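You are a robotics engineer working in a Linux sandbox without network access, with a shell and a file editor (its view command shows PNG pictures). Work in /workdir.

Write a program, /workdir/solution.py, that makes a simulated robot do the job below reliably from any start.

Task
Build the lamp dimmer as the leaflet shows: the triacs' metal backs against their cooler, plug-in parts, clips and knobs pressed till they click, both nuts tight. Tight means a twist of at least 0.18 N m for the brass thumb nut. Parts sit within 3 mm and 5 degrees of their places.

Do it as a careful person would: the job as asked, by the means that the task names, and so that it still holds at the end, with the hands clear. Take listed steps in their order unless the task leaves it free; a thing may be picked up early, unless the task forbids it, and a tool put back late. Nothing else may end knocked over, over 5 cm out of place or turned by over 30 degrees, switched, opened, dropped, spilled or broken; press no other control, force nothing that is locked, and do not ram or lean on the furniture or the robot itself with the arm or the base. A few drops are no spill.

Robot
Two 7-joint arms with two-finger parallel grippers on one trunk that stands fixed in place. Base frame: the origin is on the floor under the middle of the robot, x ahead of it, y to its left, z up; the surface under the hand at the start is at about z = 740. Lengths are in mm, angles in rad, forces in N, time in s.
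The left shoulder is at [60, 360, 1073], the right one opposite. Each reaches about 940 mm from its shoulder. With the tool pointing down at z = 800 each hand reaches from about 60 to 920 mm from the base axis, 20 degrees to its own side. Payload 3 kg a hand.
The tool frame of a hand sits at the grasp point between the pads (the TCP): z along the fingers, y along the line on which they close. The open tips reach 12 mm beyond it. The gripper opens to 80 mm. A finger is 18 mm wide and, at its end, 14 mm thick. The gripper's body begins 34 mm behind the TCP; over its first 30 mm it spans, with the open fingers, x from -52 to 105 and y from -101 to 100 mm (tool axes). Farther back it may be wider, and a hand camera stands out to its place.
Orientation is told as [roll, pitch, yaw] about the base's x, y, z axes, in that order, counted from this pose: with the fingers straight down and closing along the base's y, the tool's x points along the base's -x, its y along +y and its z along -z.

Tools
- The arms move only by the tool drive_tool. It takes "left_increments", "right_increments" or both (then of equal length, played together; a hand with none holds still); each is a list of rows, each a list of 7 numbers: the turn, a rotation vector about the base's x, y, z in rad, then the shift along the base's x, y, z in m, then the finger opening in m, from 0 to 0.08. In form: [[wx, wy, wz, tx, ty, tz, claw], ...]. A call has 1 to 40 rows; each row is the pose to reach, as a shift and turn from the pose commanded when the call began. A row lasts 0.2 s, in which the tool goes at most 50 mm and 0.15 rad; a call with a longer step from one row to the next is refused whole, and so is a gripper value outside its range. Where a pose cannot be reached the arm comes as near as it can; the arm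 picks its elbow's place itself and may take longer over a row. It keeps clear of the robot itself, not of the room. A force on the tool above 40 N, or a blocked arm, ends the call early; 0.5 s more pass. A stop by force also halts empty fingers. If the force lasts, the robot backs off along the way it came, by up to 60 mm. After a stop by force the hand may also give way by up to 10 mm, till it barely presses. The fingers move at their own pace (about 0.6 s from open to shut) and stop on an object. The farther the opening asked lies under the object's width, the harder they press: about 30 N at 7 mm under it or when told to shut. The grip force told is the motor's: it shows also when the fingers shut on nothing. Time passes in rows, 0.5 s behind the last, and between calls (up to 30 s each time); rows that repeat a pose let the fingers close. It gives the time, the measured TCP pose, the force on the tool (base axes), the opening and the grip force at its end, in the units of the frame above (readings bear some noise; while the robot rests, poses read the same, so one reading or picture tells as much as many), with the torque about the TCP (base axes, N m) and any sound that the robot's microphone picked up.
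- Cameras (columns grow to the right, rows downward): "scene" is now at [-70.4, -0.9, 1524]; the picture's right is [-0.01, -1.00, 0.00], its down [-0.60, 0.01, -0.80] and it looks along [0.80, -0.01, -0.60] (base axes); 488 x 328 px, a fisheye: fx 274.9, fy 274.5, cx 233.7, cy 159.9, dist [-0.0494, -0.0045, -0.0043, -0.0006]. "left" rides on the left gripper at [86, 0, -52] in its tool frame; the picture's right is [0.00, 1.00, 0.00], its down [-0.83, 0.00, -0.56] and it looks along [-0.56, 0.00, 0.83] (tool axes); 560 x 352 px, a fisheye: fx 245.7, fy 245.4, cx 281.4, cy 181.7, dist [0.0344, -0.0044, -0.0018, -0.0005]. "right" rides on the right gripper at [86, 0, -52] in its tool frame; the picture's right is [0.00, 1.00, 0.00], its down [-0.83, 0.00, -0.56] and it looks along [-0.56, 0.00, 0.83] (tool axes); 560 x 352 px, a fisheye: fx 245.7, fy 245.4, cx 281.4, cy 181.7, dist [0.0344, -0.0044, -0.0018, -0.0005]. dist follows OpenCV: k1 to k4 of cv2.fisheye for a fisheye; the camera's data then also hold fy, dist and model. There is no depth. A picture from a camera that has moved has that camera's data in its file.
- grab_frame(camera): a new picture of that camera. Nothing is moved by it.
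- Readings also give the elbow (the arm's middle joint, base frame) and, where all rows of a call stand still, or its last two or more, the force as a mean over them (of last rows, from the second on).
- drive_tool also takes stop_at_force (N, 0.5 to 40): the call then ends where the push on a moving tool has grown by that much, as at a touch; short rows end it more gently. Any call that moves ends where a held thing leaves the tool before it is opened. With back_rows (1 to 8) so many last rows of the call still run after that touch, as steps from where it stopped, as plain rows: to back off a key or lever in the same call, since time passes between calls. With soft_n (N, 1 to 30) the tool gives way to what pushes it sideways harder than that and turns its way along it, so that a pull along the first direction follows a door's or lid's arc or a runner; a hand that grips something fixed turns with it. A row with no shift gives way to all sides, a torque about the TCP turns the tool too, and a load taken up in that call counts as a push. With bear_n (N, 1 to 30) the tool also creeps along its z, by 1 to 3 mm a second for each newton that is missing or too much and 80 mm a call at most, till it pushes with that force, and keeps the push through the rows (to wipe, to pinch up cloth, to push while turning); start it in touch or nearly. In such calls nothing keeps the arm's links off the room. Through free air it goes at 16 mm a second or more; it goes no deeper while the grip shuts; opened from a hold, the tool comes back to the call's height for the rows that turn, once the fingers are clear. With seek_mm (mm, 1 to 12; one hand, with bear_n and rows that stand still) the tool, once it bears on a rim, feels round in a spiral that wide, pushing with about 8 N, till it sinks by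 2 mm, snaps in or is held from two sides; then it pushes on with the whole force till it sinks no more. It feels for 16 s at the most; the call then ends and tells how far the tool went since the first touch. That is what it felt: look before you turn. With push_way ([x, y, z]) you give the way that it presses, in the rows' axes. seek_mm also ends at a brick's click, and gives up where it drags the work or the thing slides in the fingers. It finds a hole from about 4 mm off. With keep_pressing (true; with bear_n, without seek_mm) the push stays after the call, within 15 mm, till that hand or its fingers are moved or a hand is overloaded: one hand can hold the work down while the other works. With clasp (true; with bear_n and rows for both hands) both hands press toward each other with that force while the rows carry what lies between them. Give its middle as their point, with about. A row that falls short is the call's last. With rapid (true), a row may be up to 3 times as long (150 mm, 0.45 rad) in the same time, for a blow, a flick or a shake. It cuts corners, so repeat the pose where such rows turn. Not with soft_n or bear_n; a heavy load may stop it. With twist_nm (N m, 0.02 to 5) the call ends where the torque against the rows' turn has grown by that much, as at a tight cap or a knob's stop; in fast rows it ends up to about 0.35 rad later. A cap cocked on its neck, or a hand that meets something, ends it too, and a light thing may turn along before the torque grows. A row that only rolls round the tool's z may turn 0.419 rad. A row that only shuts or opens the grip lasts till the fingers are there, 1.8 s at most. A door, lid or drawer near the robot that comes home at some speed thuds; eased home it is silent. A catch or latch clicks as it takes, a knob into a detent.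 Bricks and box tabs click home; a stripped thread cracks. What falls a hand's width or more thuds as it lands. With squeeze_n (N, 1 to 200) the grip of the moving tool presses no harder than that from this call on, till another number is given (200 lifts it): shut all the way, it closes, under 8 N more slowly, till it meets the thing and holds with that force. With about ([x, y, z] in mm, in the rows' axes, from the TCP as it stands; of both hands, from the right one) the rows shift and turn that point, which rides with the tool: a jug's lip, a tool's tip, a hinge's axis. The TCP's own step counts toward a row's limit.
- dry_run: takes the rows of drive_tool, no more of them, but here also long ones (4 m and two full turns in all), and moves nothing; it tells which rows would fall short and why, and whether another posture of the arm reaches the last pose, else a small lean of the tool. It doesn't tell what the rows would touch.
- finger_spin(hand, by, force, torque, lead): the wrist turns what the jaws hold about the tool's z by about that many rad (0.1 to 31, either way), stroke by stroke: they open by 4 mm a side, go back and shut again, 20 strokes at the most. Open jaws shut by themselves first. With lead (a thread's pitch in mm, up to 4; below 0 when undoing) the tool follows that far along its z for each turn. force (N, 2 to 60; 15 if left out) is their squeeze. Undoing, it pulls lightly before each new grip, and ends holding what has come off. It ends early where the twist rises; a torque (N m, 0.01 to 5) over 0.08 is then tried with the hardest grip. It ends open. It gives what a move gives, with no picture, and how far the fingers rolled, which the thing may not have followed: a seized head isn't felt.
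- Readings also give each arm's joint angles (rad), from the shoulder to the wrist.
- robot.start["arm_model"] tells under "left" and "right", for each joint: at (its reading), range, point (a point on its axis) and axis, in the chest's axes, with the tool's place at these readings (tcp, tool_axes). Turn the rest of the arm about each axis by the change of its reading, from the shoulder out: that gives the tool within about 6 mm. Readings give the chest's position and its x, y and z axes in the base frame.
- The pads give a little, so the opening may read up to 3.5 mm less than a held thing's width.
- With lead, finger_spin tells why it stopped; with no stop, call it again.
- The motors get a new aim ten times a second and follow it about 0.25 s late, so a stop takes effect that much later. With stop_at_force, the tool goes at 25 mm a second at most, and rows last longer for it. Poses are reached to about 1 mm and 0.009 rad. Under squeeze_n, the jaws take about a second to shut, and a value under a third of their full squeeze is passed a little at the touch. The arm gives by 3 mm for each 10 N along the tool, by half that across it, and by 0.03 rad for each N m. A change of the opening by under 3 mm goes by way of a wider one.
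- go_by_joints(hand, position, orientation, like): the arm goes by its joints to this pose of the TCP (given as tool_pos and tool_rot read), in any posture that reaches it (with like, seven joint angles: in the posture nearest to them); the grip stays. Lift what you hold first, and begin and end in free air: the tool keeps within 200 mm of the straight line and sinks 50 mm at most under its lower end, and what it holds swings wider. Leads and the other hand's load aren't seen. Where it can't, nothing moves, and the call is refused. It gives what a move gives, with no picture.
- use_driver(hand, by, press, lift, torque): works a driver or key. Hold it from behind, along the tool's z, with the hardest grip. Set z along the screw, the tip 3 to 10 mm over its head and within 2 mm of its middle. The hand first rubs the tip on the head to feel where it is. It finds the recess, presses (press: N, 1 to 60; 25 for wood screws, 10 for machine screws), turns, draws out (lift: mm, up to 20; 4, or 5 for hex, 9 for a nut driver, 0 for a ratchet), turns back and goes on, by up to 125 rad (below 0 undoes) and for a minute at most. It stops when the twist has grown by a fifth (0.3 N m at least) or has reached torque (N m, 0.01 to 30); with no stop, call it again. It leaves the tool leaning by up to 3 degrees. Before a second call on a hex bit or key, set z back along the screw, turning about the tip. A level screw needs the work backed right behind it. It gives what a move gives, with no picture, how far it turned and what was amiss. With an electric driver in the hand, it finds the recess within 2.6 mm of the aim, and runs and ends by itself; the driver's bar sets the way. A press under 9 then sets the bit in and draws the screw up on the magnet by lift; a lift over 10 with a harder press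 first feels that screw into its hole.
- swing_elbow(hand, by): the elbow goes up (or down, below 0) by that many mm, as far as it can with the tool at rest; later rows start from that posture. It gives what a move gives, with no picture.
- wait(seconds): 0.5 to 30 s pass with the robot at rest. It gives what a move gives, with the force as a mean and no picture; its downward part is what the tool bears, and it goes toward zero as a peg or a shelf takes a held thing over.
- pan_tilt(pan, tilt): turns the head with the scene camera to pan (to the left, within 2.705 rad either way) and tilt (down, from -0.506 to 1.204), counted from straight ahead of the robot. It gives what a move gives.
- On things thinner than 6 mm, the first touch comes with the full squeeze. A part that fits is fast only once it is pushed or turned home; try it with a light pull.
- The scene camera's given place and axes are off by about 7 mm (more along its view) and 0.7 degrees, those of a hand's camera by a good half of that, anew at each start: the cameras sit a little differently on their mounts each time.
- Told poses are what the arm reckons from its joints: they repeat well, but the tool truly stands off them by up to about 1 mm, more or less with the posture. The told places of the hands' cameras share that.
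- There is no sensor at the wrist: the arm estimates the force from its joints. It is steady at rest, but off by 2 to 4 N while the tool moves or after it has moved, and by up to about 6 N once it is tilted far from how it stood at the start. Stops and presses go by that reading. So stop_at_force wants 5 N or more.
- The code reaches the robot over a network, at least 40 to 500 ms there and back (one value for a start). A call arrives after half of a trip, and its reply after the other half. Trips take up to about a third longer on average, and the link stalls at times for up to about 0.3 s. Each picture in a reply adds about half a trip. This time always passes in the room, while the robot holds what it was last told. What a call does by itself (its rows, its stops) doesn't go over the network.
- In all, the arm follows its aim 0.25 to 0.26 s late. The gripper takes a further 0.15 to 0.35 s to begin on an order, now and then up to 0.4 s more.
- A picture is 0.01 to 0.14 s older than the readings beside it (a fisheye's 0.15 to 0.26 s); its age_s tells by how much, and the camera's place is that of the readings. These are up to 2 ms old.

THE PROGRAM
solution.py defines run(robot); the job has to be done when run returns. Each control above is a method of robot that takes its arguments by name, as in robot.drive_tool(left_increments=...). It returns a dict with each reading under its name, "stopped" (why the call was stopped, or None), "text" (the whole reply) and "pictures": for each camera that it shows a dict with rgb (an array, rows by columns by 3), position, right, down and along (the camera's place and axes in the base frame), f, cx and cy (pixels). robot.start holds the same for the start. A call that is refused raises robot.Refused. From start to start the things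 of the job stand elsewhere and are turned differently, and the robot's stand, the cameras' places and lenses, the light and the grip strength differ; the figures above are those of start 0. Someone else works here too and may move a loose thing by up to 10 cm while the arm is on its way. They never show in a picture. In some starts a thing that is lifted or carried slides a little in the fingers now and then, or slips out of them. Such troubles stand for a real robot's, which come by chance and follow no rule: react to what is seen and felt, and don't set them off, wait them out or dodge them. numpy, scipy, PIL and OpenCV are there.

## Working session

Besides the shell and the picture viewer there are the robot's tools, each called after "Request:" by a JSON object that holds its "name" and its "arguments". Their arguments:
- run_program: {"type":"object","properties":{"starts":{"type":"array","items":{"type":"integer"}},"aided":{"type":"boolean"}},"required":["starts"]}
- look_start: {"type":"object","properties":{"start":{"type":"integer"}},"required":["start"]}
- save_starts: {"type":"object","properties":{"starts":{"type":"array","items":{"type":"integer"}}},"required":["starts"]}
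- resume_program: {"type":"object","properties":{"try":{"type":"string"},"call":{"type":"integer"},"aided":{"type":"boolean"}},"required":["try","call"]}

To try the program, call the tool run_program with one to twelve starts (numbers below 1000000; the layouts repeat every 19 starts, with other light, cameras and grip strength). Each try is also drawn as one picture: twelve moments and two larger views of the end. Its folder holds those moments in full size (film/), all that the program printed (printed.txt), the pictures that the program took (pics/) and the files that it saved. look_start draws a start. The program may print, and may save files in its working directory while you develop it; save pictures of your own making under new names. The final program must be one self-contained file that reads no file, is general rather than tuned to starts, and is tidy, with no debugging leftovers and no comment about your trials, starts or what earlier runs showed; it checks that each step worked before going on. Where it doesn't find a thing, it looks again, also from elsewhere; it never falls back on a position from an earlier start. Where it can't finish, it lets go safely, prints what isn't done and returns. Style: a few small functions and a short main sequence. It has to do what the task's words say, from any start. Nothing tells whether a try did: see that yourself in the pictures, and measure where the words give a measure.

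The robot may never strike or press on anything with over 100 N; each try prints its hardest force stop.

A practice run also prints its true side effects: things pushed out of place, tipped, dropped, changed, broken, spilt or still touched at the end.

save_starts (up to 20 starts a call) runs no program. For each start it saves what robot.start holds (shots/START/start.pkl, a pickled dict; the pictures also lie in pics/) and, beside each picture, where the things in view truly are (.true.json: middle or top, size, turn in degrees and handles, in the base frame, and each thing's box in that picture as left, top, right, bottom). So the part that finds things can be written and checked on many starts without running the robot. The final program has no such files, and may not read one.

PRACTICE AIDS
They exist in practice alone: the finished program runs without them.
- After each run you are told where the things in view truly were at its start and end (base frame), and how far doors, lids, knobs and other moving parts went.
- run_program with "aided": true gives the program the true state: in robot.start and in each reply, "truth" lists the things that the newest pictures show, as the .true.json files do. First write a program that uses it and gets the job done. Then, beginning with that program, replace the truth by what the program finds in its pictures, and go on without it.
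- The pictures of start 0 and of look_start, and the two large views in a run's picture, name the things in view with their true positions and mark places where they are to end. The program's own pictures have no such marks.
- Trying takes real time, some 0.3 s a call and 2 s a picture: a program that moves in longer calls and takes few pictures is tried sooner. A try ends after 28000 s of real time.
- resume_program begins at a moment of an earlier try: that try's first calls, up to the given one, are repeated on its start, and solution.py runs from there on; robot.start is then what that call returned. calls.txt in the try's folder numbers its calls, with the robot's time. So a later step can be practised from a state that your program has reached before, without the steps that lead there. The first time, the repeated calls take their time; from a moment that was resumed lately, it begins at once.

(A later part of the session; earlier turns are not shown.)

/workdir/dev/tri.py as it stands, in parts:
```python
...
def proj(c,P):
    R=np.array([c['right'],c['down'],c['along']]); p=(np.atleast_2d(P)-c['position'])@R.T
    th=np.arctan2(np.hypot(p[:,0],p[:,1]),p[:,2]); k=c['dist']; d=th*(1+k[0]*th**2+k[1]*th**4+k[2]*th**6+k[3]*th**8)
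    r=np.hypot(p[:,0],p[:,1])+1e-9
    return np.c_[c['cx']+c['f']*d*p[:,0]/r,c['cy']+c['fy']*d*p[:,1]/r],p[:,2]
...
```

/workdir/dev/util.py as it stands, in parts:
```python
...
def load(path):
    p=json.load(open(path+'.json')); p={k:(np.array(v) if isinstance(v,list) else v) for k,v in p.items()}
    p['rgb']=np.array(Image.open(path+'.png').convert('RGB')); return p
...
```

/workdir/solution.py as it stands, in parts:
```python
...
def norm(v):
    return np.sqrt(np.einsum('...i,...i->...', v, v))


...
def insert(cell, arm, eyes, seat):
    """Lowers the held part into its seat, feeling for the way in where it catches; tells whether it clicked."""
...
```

View /workdir/runs/030_start110/film.png

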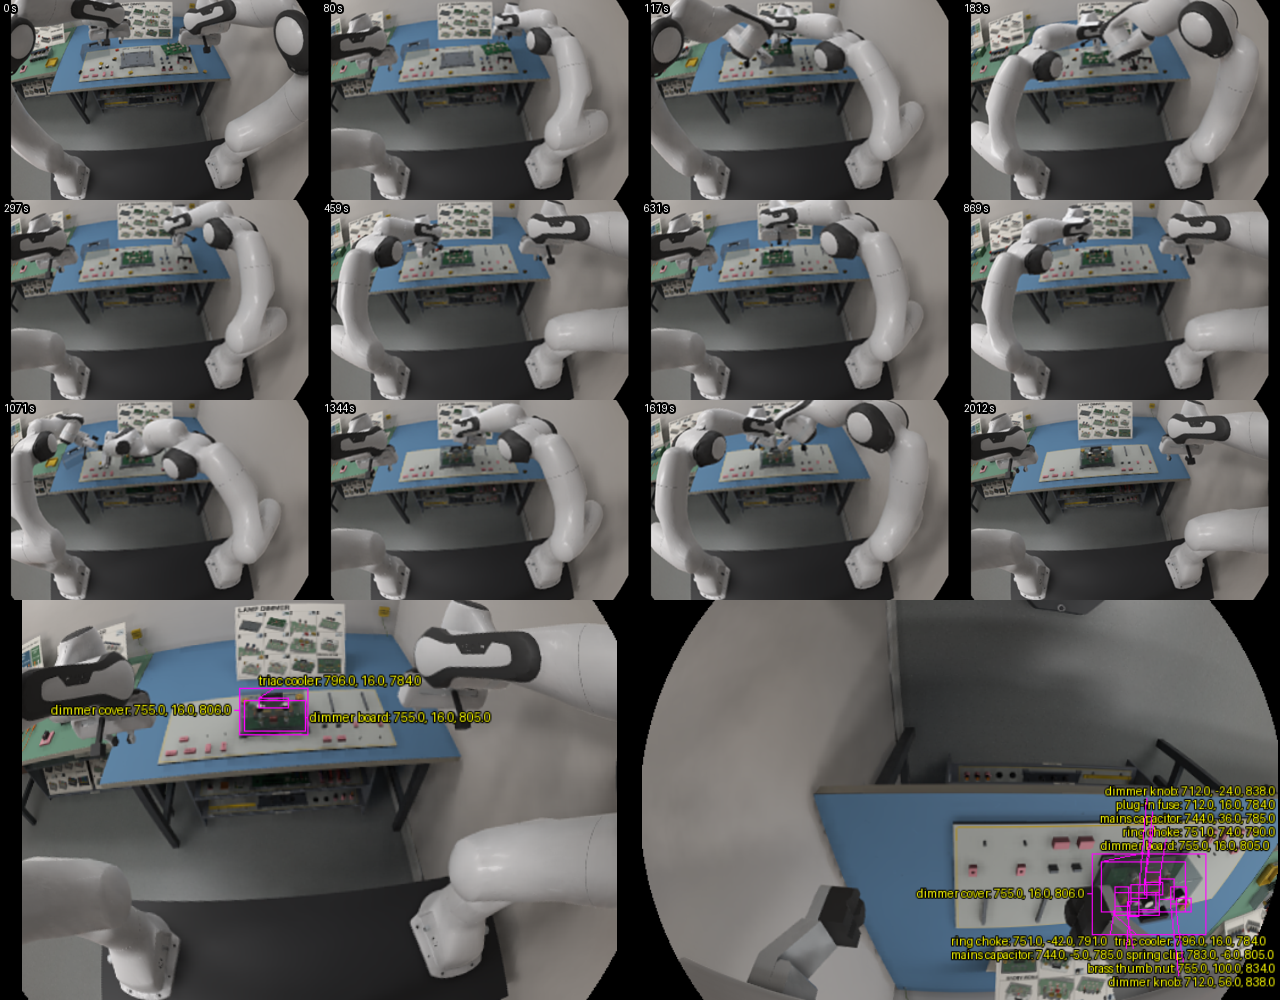

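View /workdir/runs/030_start119/film.png

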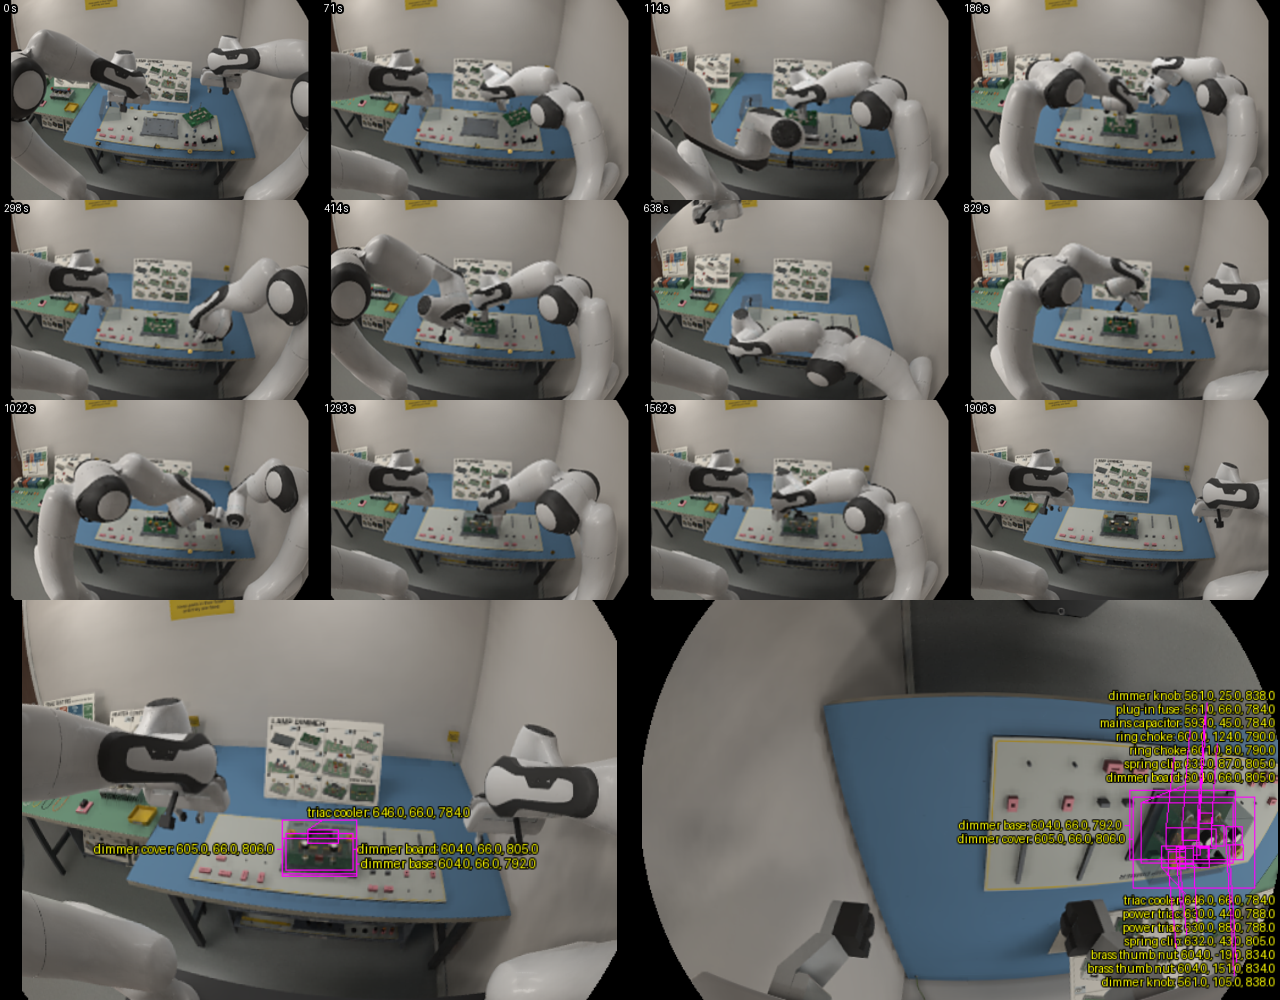

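```bash
cd /workdir && export OMP_NUM_THREADS=1 && cat > /tmp/crop2.py <<'EOF'
import sys,glob,json,numpy as np,cv2
sys.path.insert(0,'/workdir/dev')
from tri import proj
def rows(run,P,lo,hi,tag):
    P=np.array(P,float); C=[]
    for j in sorted(glob.glob(run+'/pics/*.json'),key=lambda s:int(s.split('/')[-1].split('_')[0])):
        k=int(j.split('/')[-1].split('_')[0]); c=json.load(open(j))
        if 'scene' in j or not lo<=k<=hi: continue
        px,z=proj(c,P); v=np.array(c['position'])-P; d=np.linalg.norm(v)
        if z[0]>0 and d<210 and 70<px[0,0]<490 and 50<px[0,1]<300: C.append((k,j,px[0],d))
    print(tag,[c[0] for c in C]); out=[]
    for i in np.linspace(0,len(C)-1,10).round().astype(int):
        k,j,px,d=C[i]; im=cv2.imread(j[:-4]+'png'); h=int(55*246/d)
        im=cv2.getRectSubPix(im,(2*h,int(1.5*h)),tuple(map(float,px))); im=cv2.resize(im,(320,240),interpolation=cv2.INTER_CUBIC)
        im=(255*(im/255.)**.65).astype(np.uint8); cv2.putText(im,f'{tag}:{k}',(3,14),0,.5,(0,255,255),1); cv2.drawMarker(im,(160,120),(0,0,255),cv2.MARKER_CROSS,6); out.append(im)
    return np.vstack([np.hstack(out[:5]),np.hstack(out[5:])])
cv2.imwrite('/tmp/hidden030.png',np.vstack([rows('runs/030_start110',[781,38,790],100,700,'110'),rows('runs/030_start119',[593,87,788],520,924,'119')]))
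EOF
python3 /tmp/crop2.py; cmp solution.py runs/030_start119/solution.py && echo same; grep -n -i "force\|stop" runs/030_start117/printed.txt runs/030_start117/calls.txt | head
```

```text
110 [113, 117, 123, 128, 138, 170, 175, 181, 190, 220, 225, 230, 239, 263, 269, 274, 283, 304, 309, 314, 324, 337, 485, 490, 495, 500, 509, 512, 517, 522, 530, 534, 579, 585, 590, 607, 635, 672, 677, 682, 693]
119 [522, 526, 527, 531, 532, 536, 537, 546, 547, 550, 585, 590, 595, 605, 698, 723, 760, 780, 785, 790, 799, 853, 860, 865, 905, 924]
same
runs/030_start117/printed.txt:1:Starting again with the triac: the triac was not carried on: stopped in row 6 (right hand): the held thing left the tool; the commanded pose is now the measured one
```

View /tmp/hidden030.png

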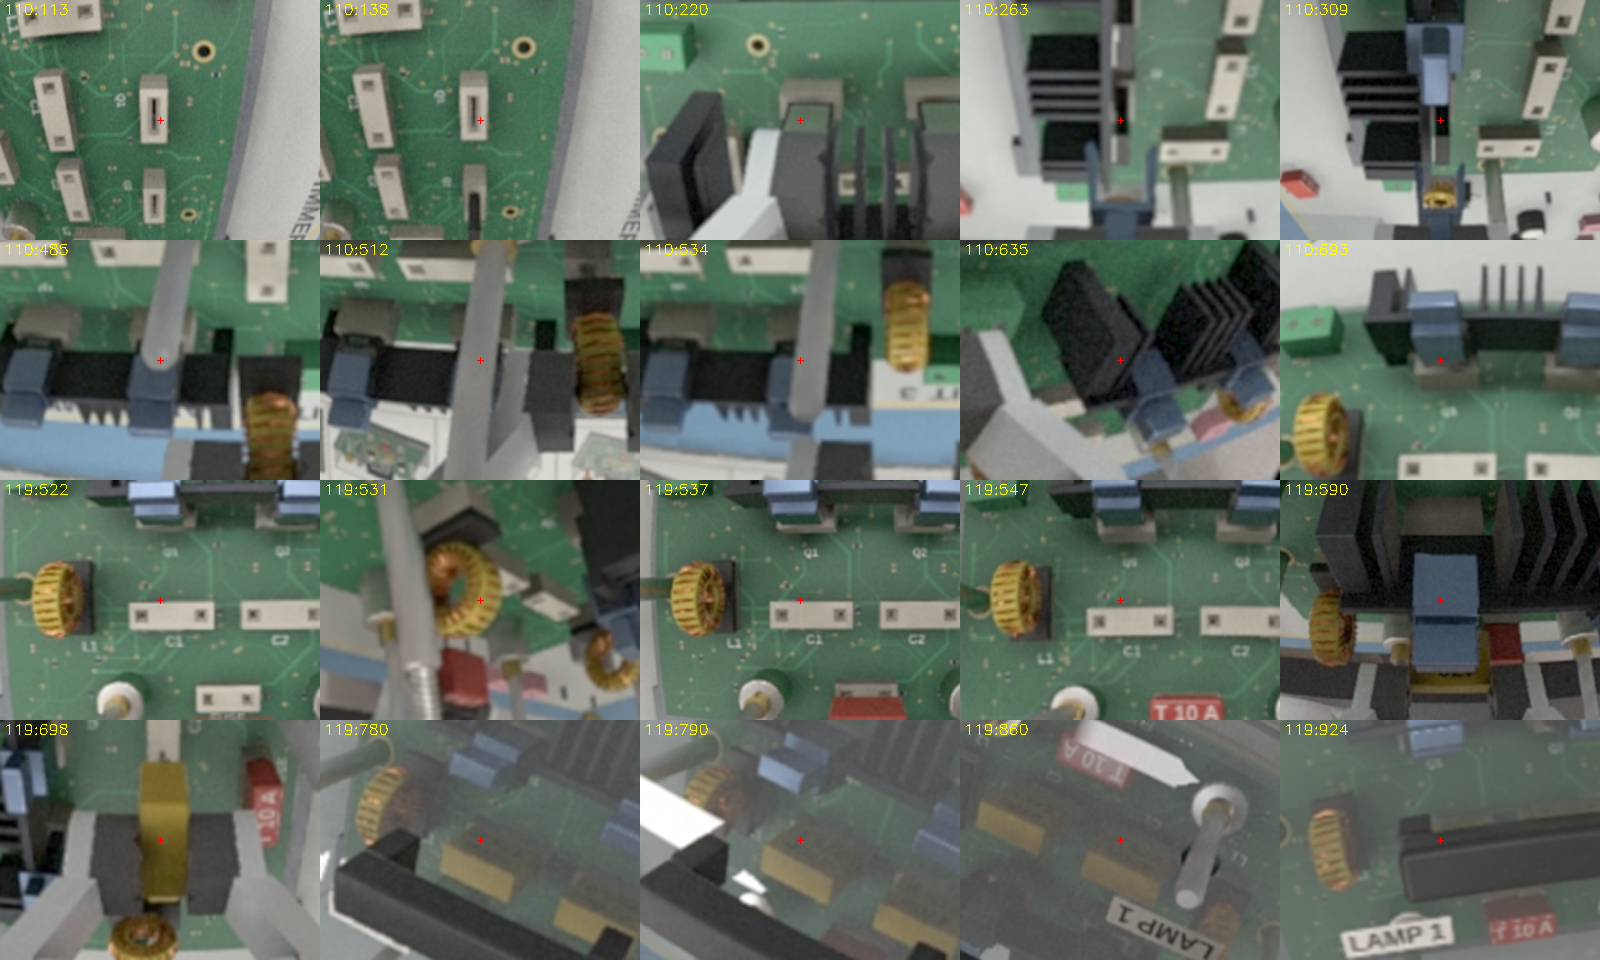

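View /workdir/runs/030_start117/film.png

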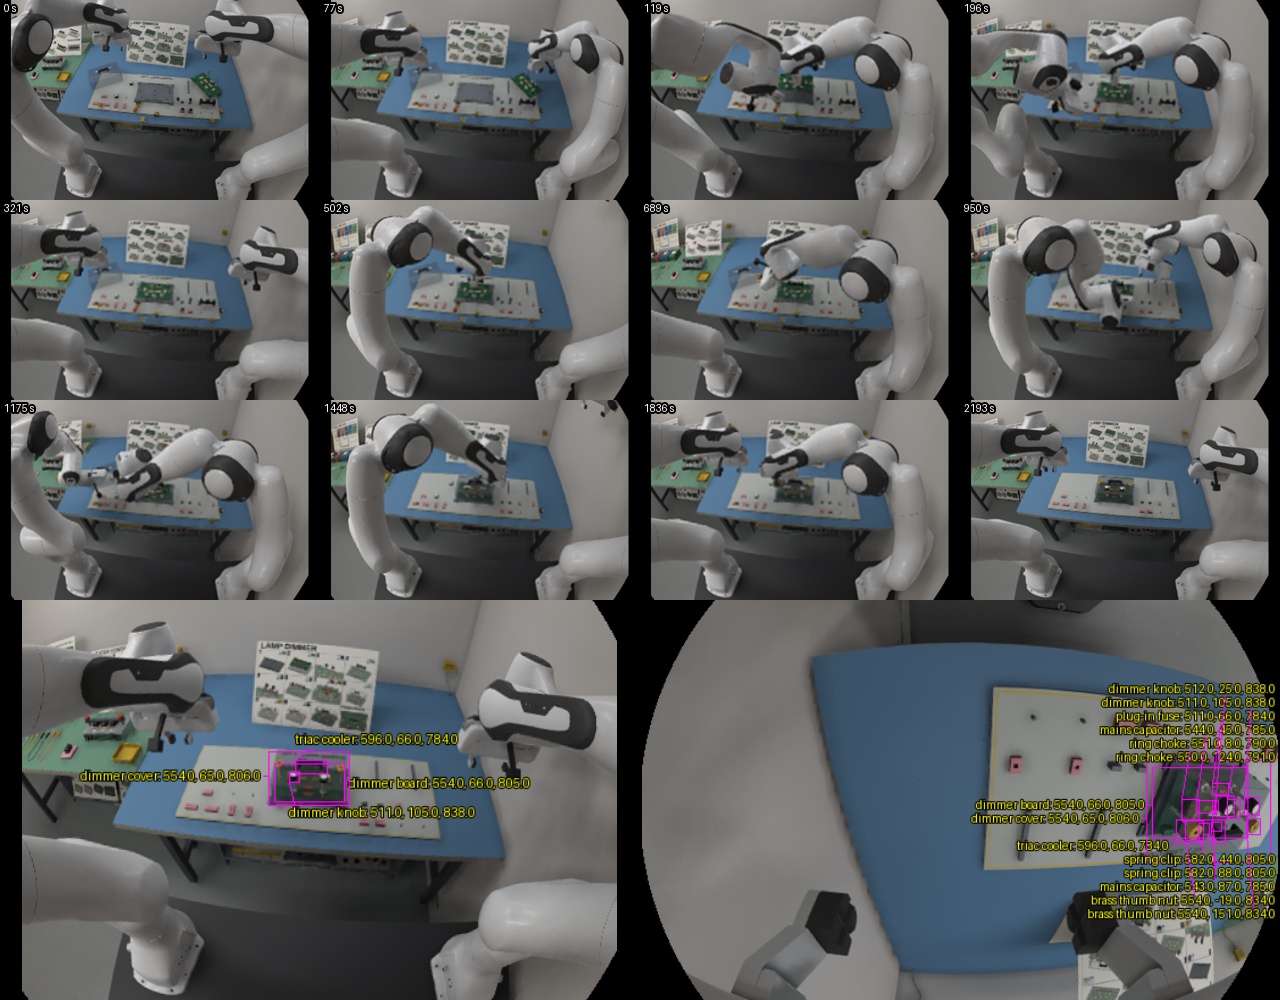

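View /workdir/runs/030_start112/film.png

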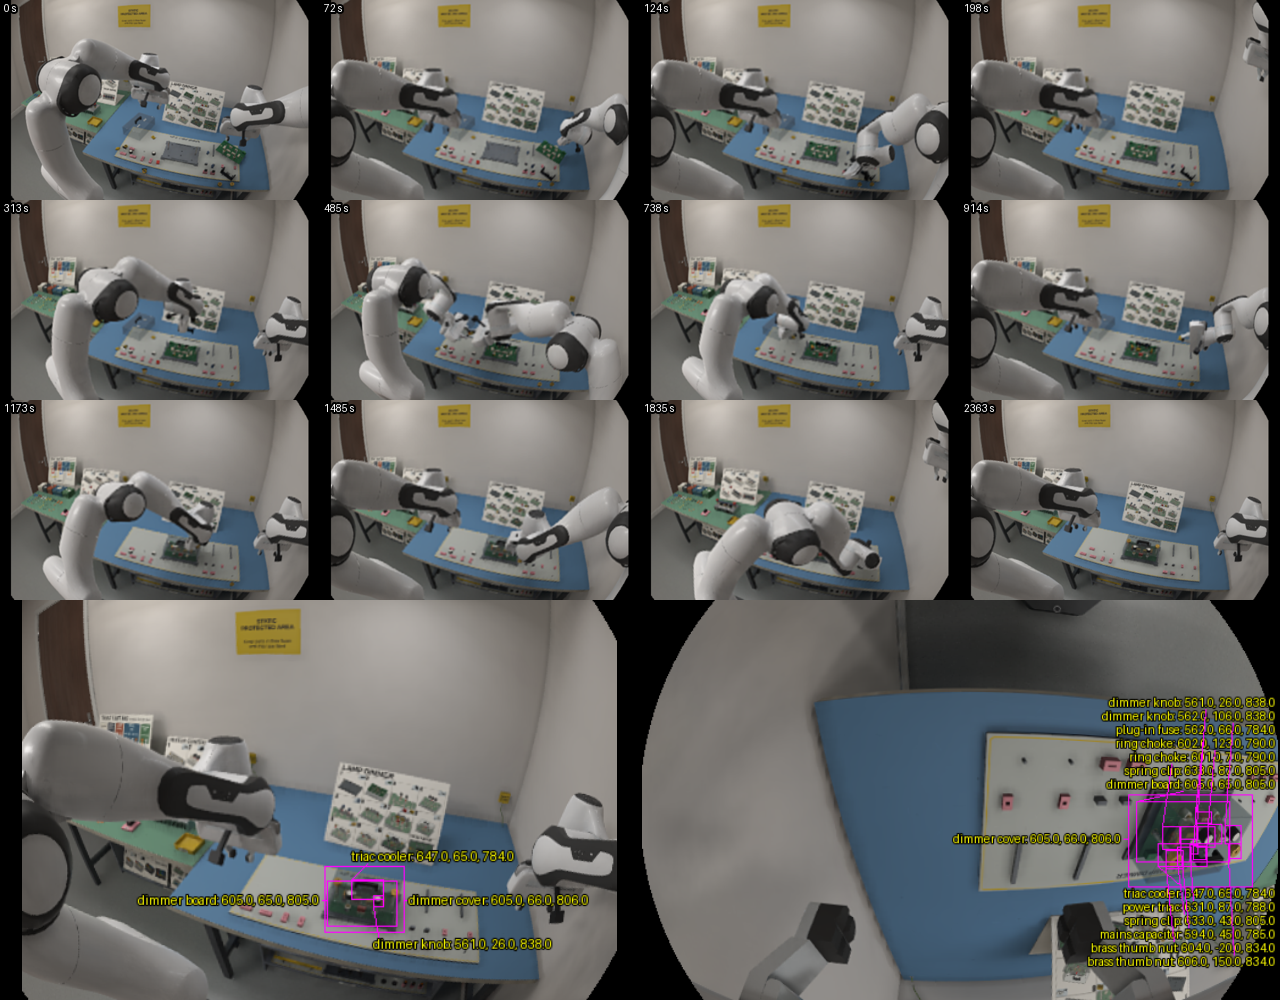

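```bash
cd /workdir && export OMP_NUM_THREADS=1 && python3 - <<'EOF'
import cv2,glob,numpy as np
T=[]
for s in range(110,120):
    im=cv2.imread(sorted(glob.glob(f'runs/030_start{s}/film/*.png'))[-1]); h,w=im.shape[:2]
    im=cv2.resize(im[:int(.72*h)],(640,int(640*.72*h/w)),interpolation=cv2.INTER_CUBIC); cv2.putText(im,str(s),(5,20),0,.7,(0,255,255),2); T.append(im)
T+=[0*T[0]]*2
cv2.imwrite('/tmp/ends030.png',np.vstack([np.hstack(T[i:i+3]) for i in range(0,12,3)]))
EOF
grep -n -i -E "#.*(start [0-9]|trial|run [0-9]|earlier run|layout|todo)" solution.py; grep -n "^import\|^from" solution.py; sed -n 1,25p solution.py; grep -n "torque" solution.py
```

```text
7:import copy
8:import functools
9:import itertools
10:import warnings
12:import cv2
13:import numpy as np
14:from scipy.spatial import ConvexHull, cKDTree
15:from scipy.spatial.transform import Rotation
"""Builds the lamp dimmer of the leaflet with two arms.

Every part is known as a few coloured convex solids. Parts are found by their colours and measured by
their edges in the pictures of the hand cameras. Grips are chosen for clearance and reach, and a part
that lies on its side is passed from hand to hand. Lengths are in mm, poses are 4 x 4 matrices.
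"""
import copy
import functools
import itertools
import warnings

import cv2
import numpy as np
from scipy.spatial import ConvexHull, cKDTree
from scipy.spatial.transform import Rotation

RANDOM = np.random.default_rng(0)
ATTEMPTS = 20


class Trouble(Exception):
    """A step did not work out."""


# ---------------------------------------------------------------- poses
1891:    The fingers may slip on a tight nut at the higher torque, so past the thread's end the lower one is asked."""
1899:                                                torque=.32 if left > 0 else .23, lead=1))
```

View /tmp/ends030.png

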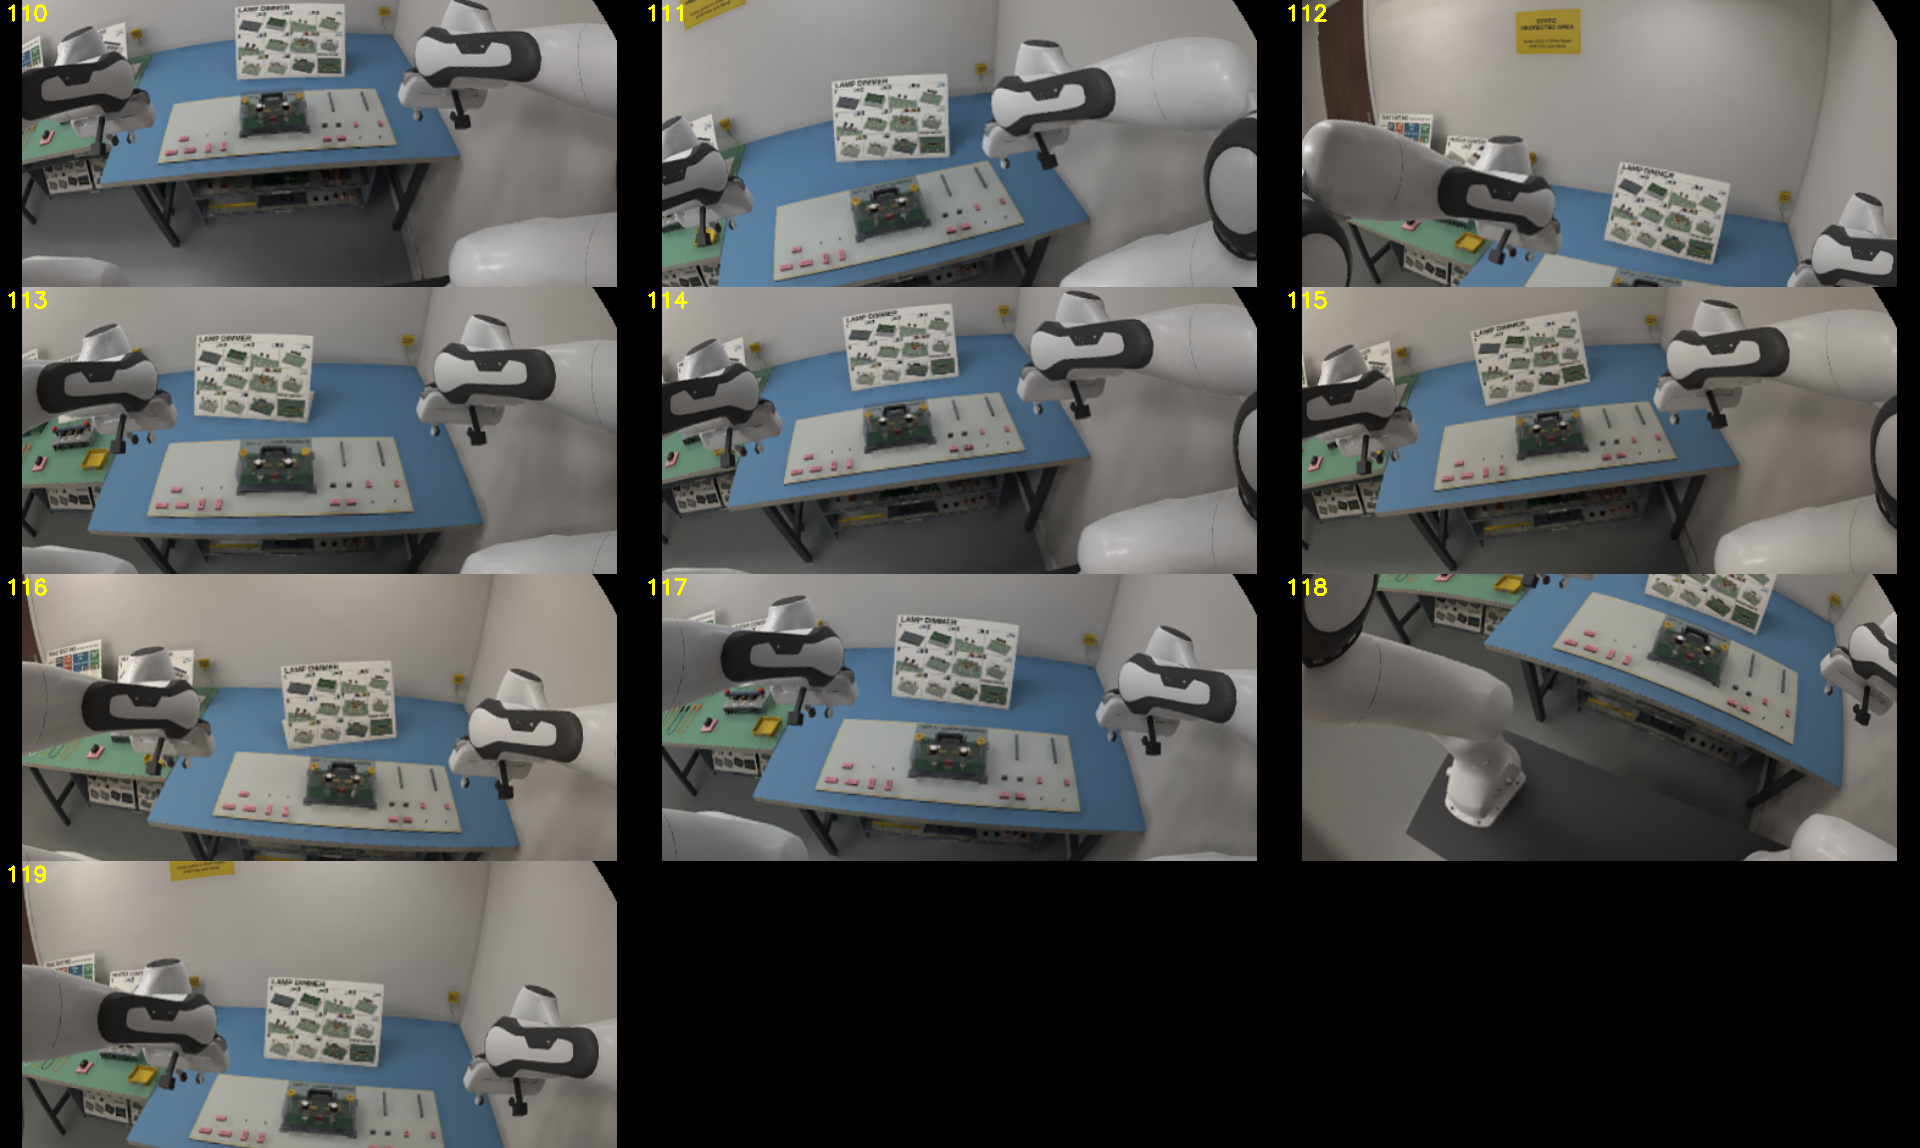

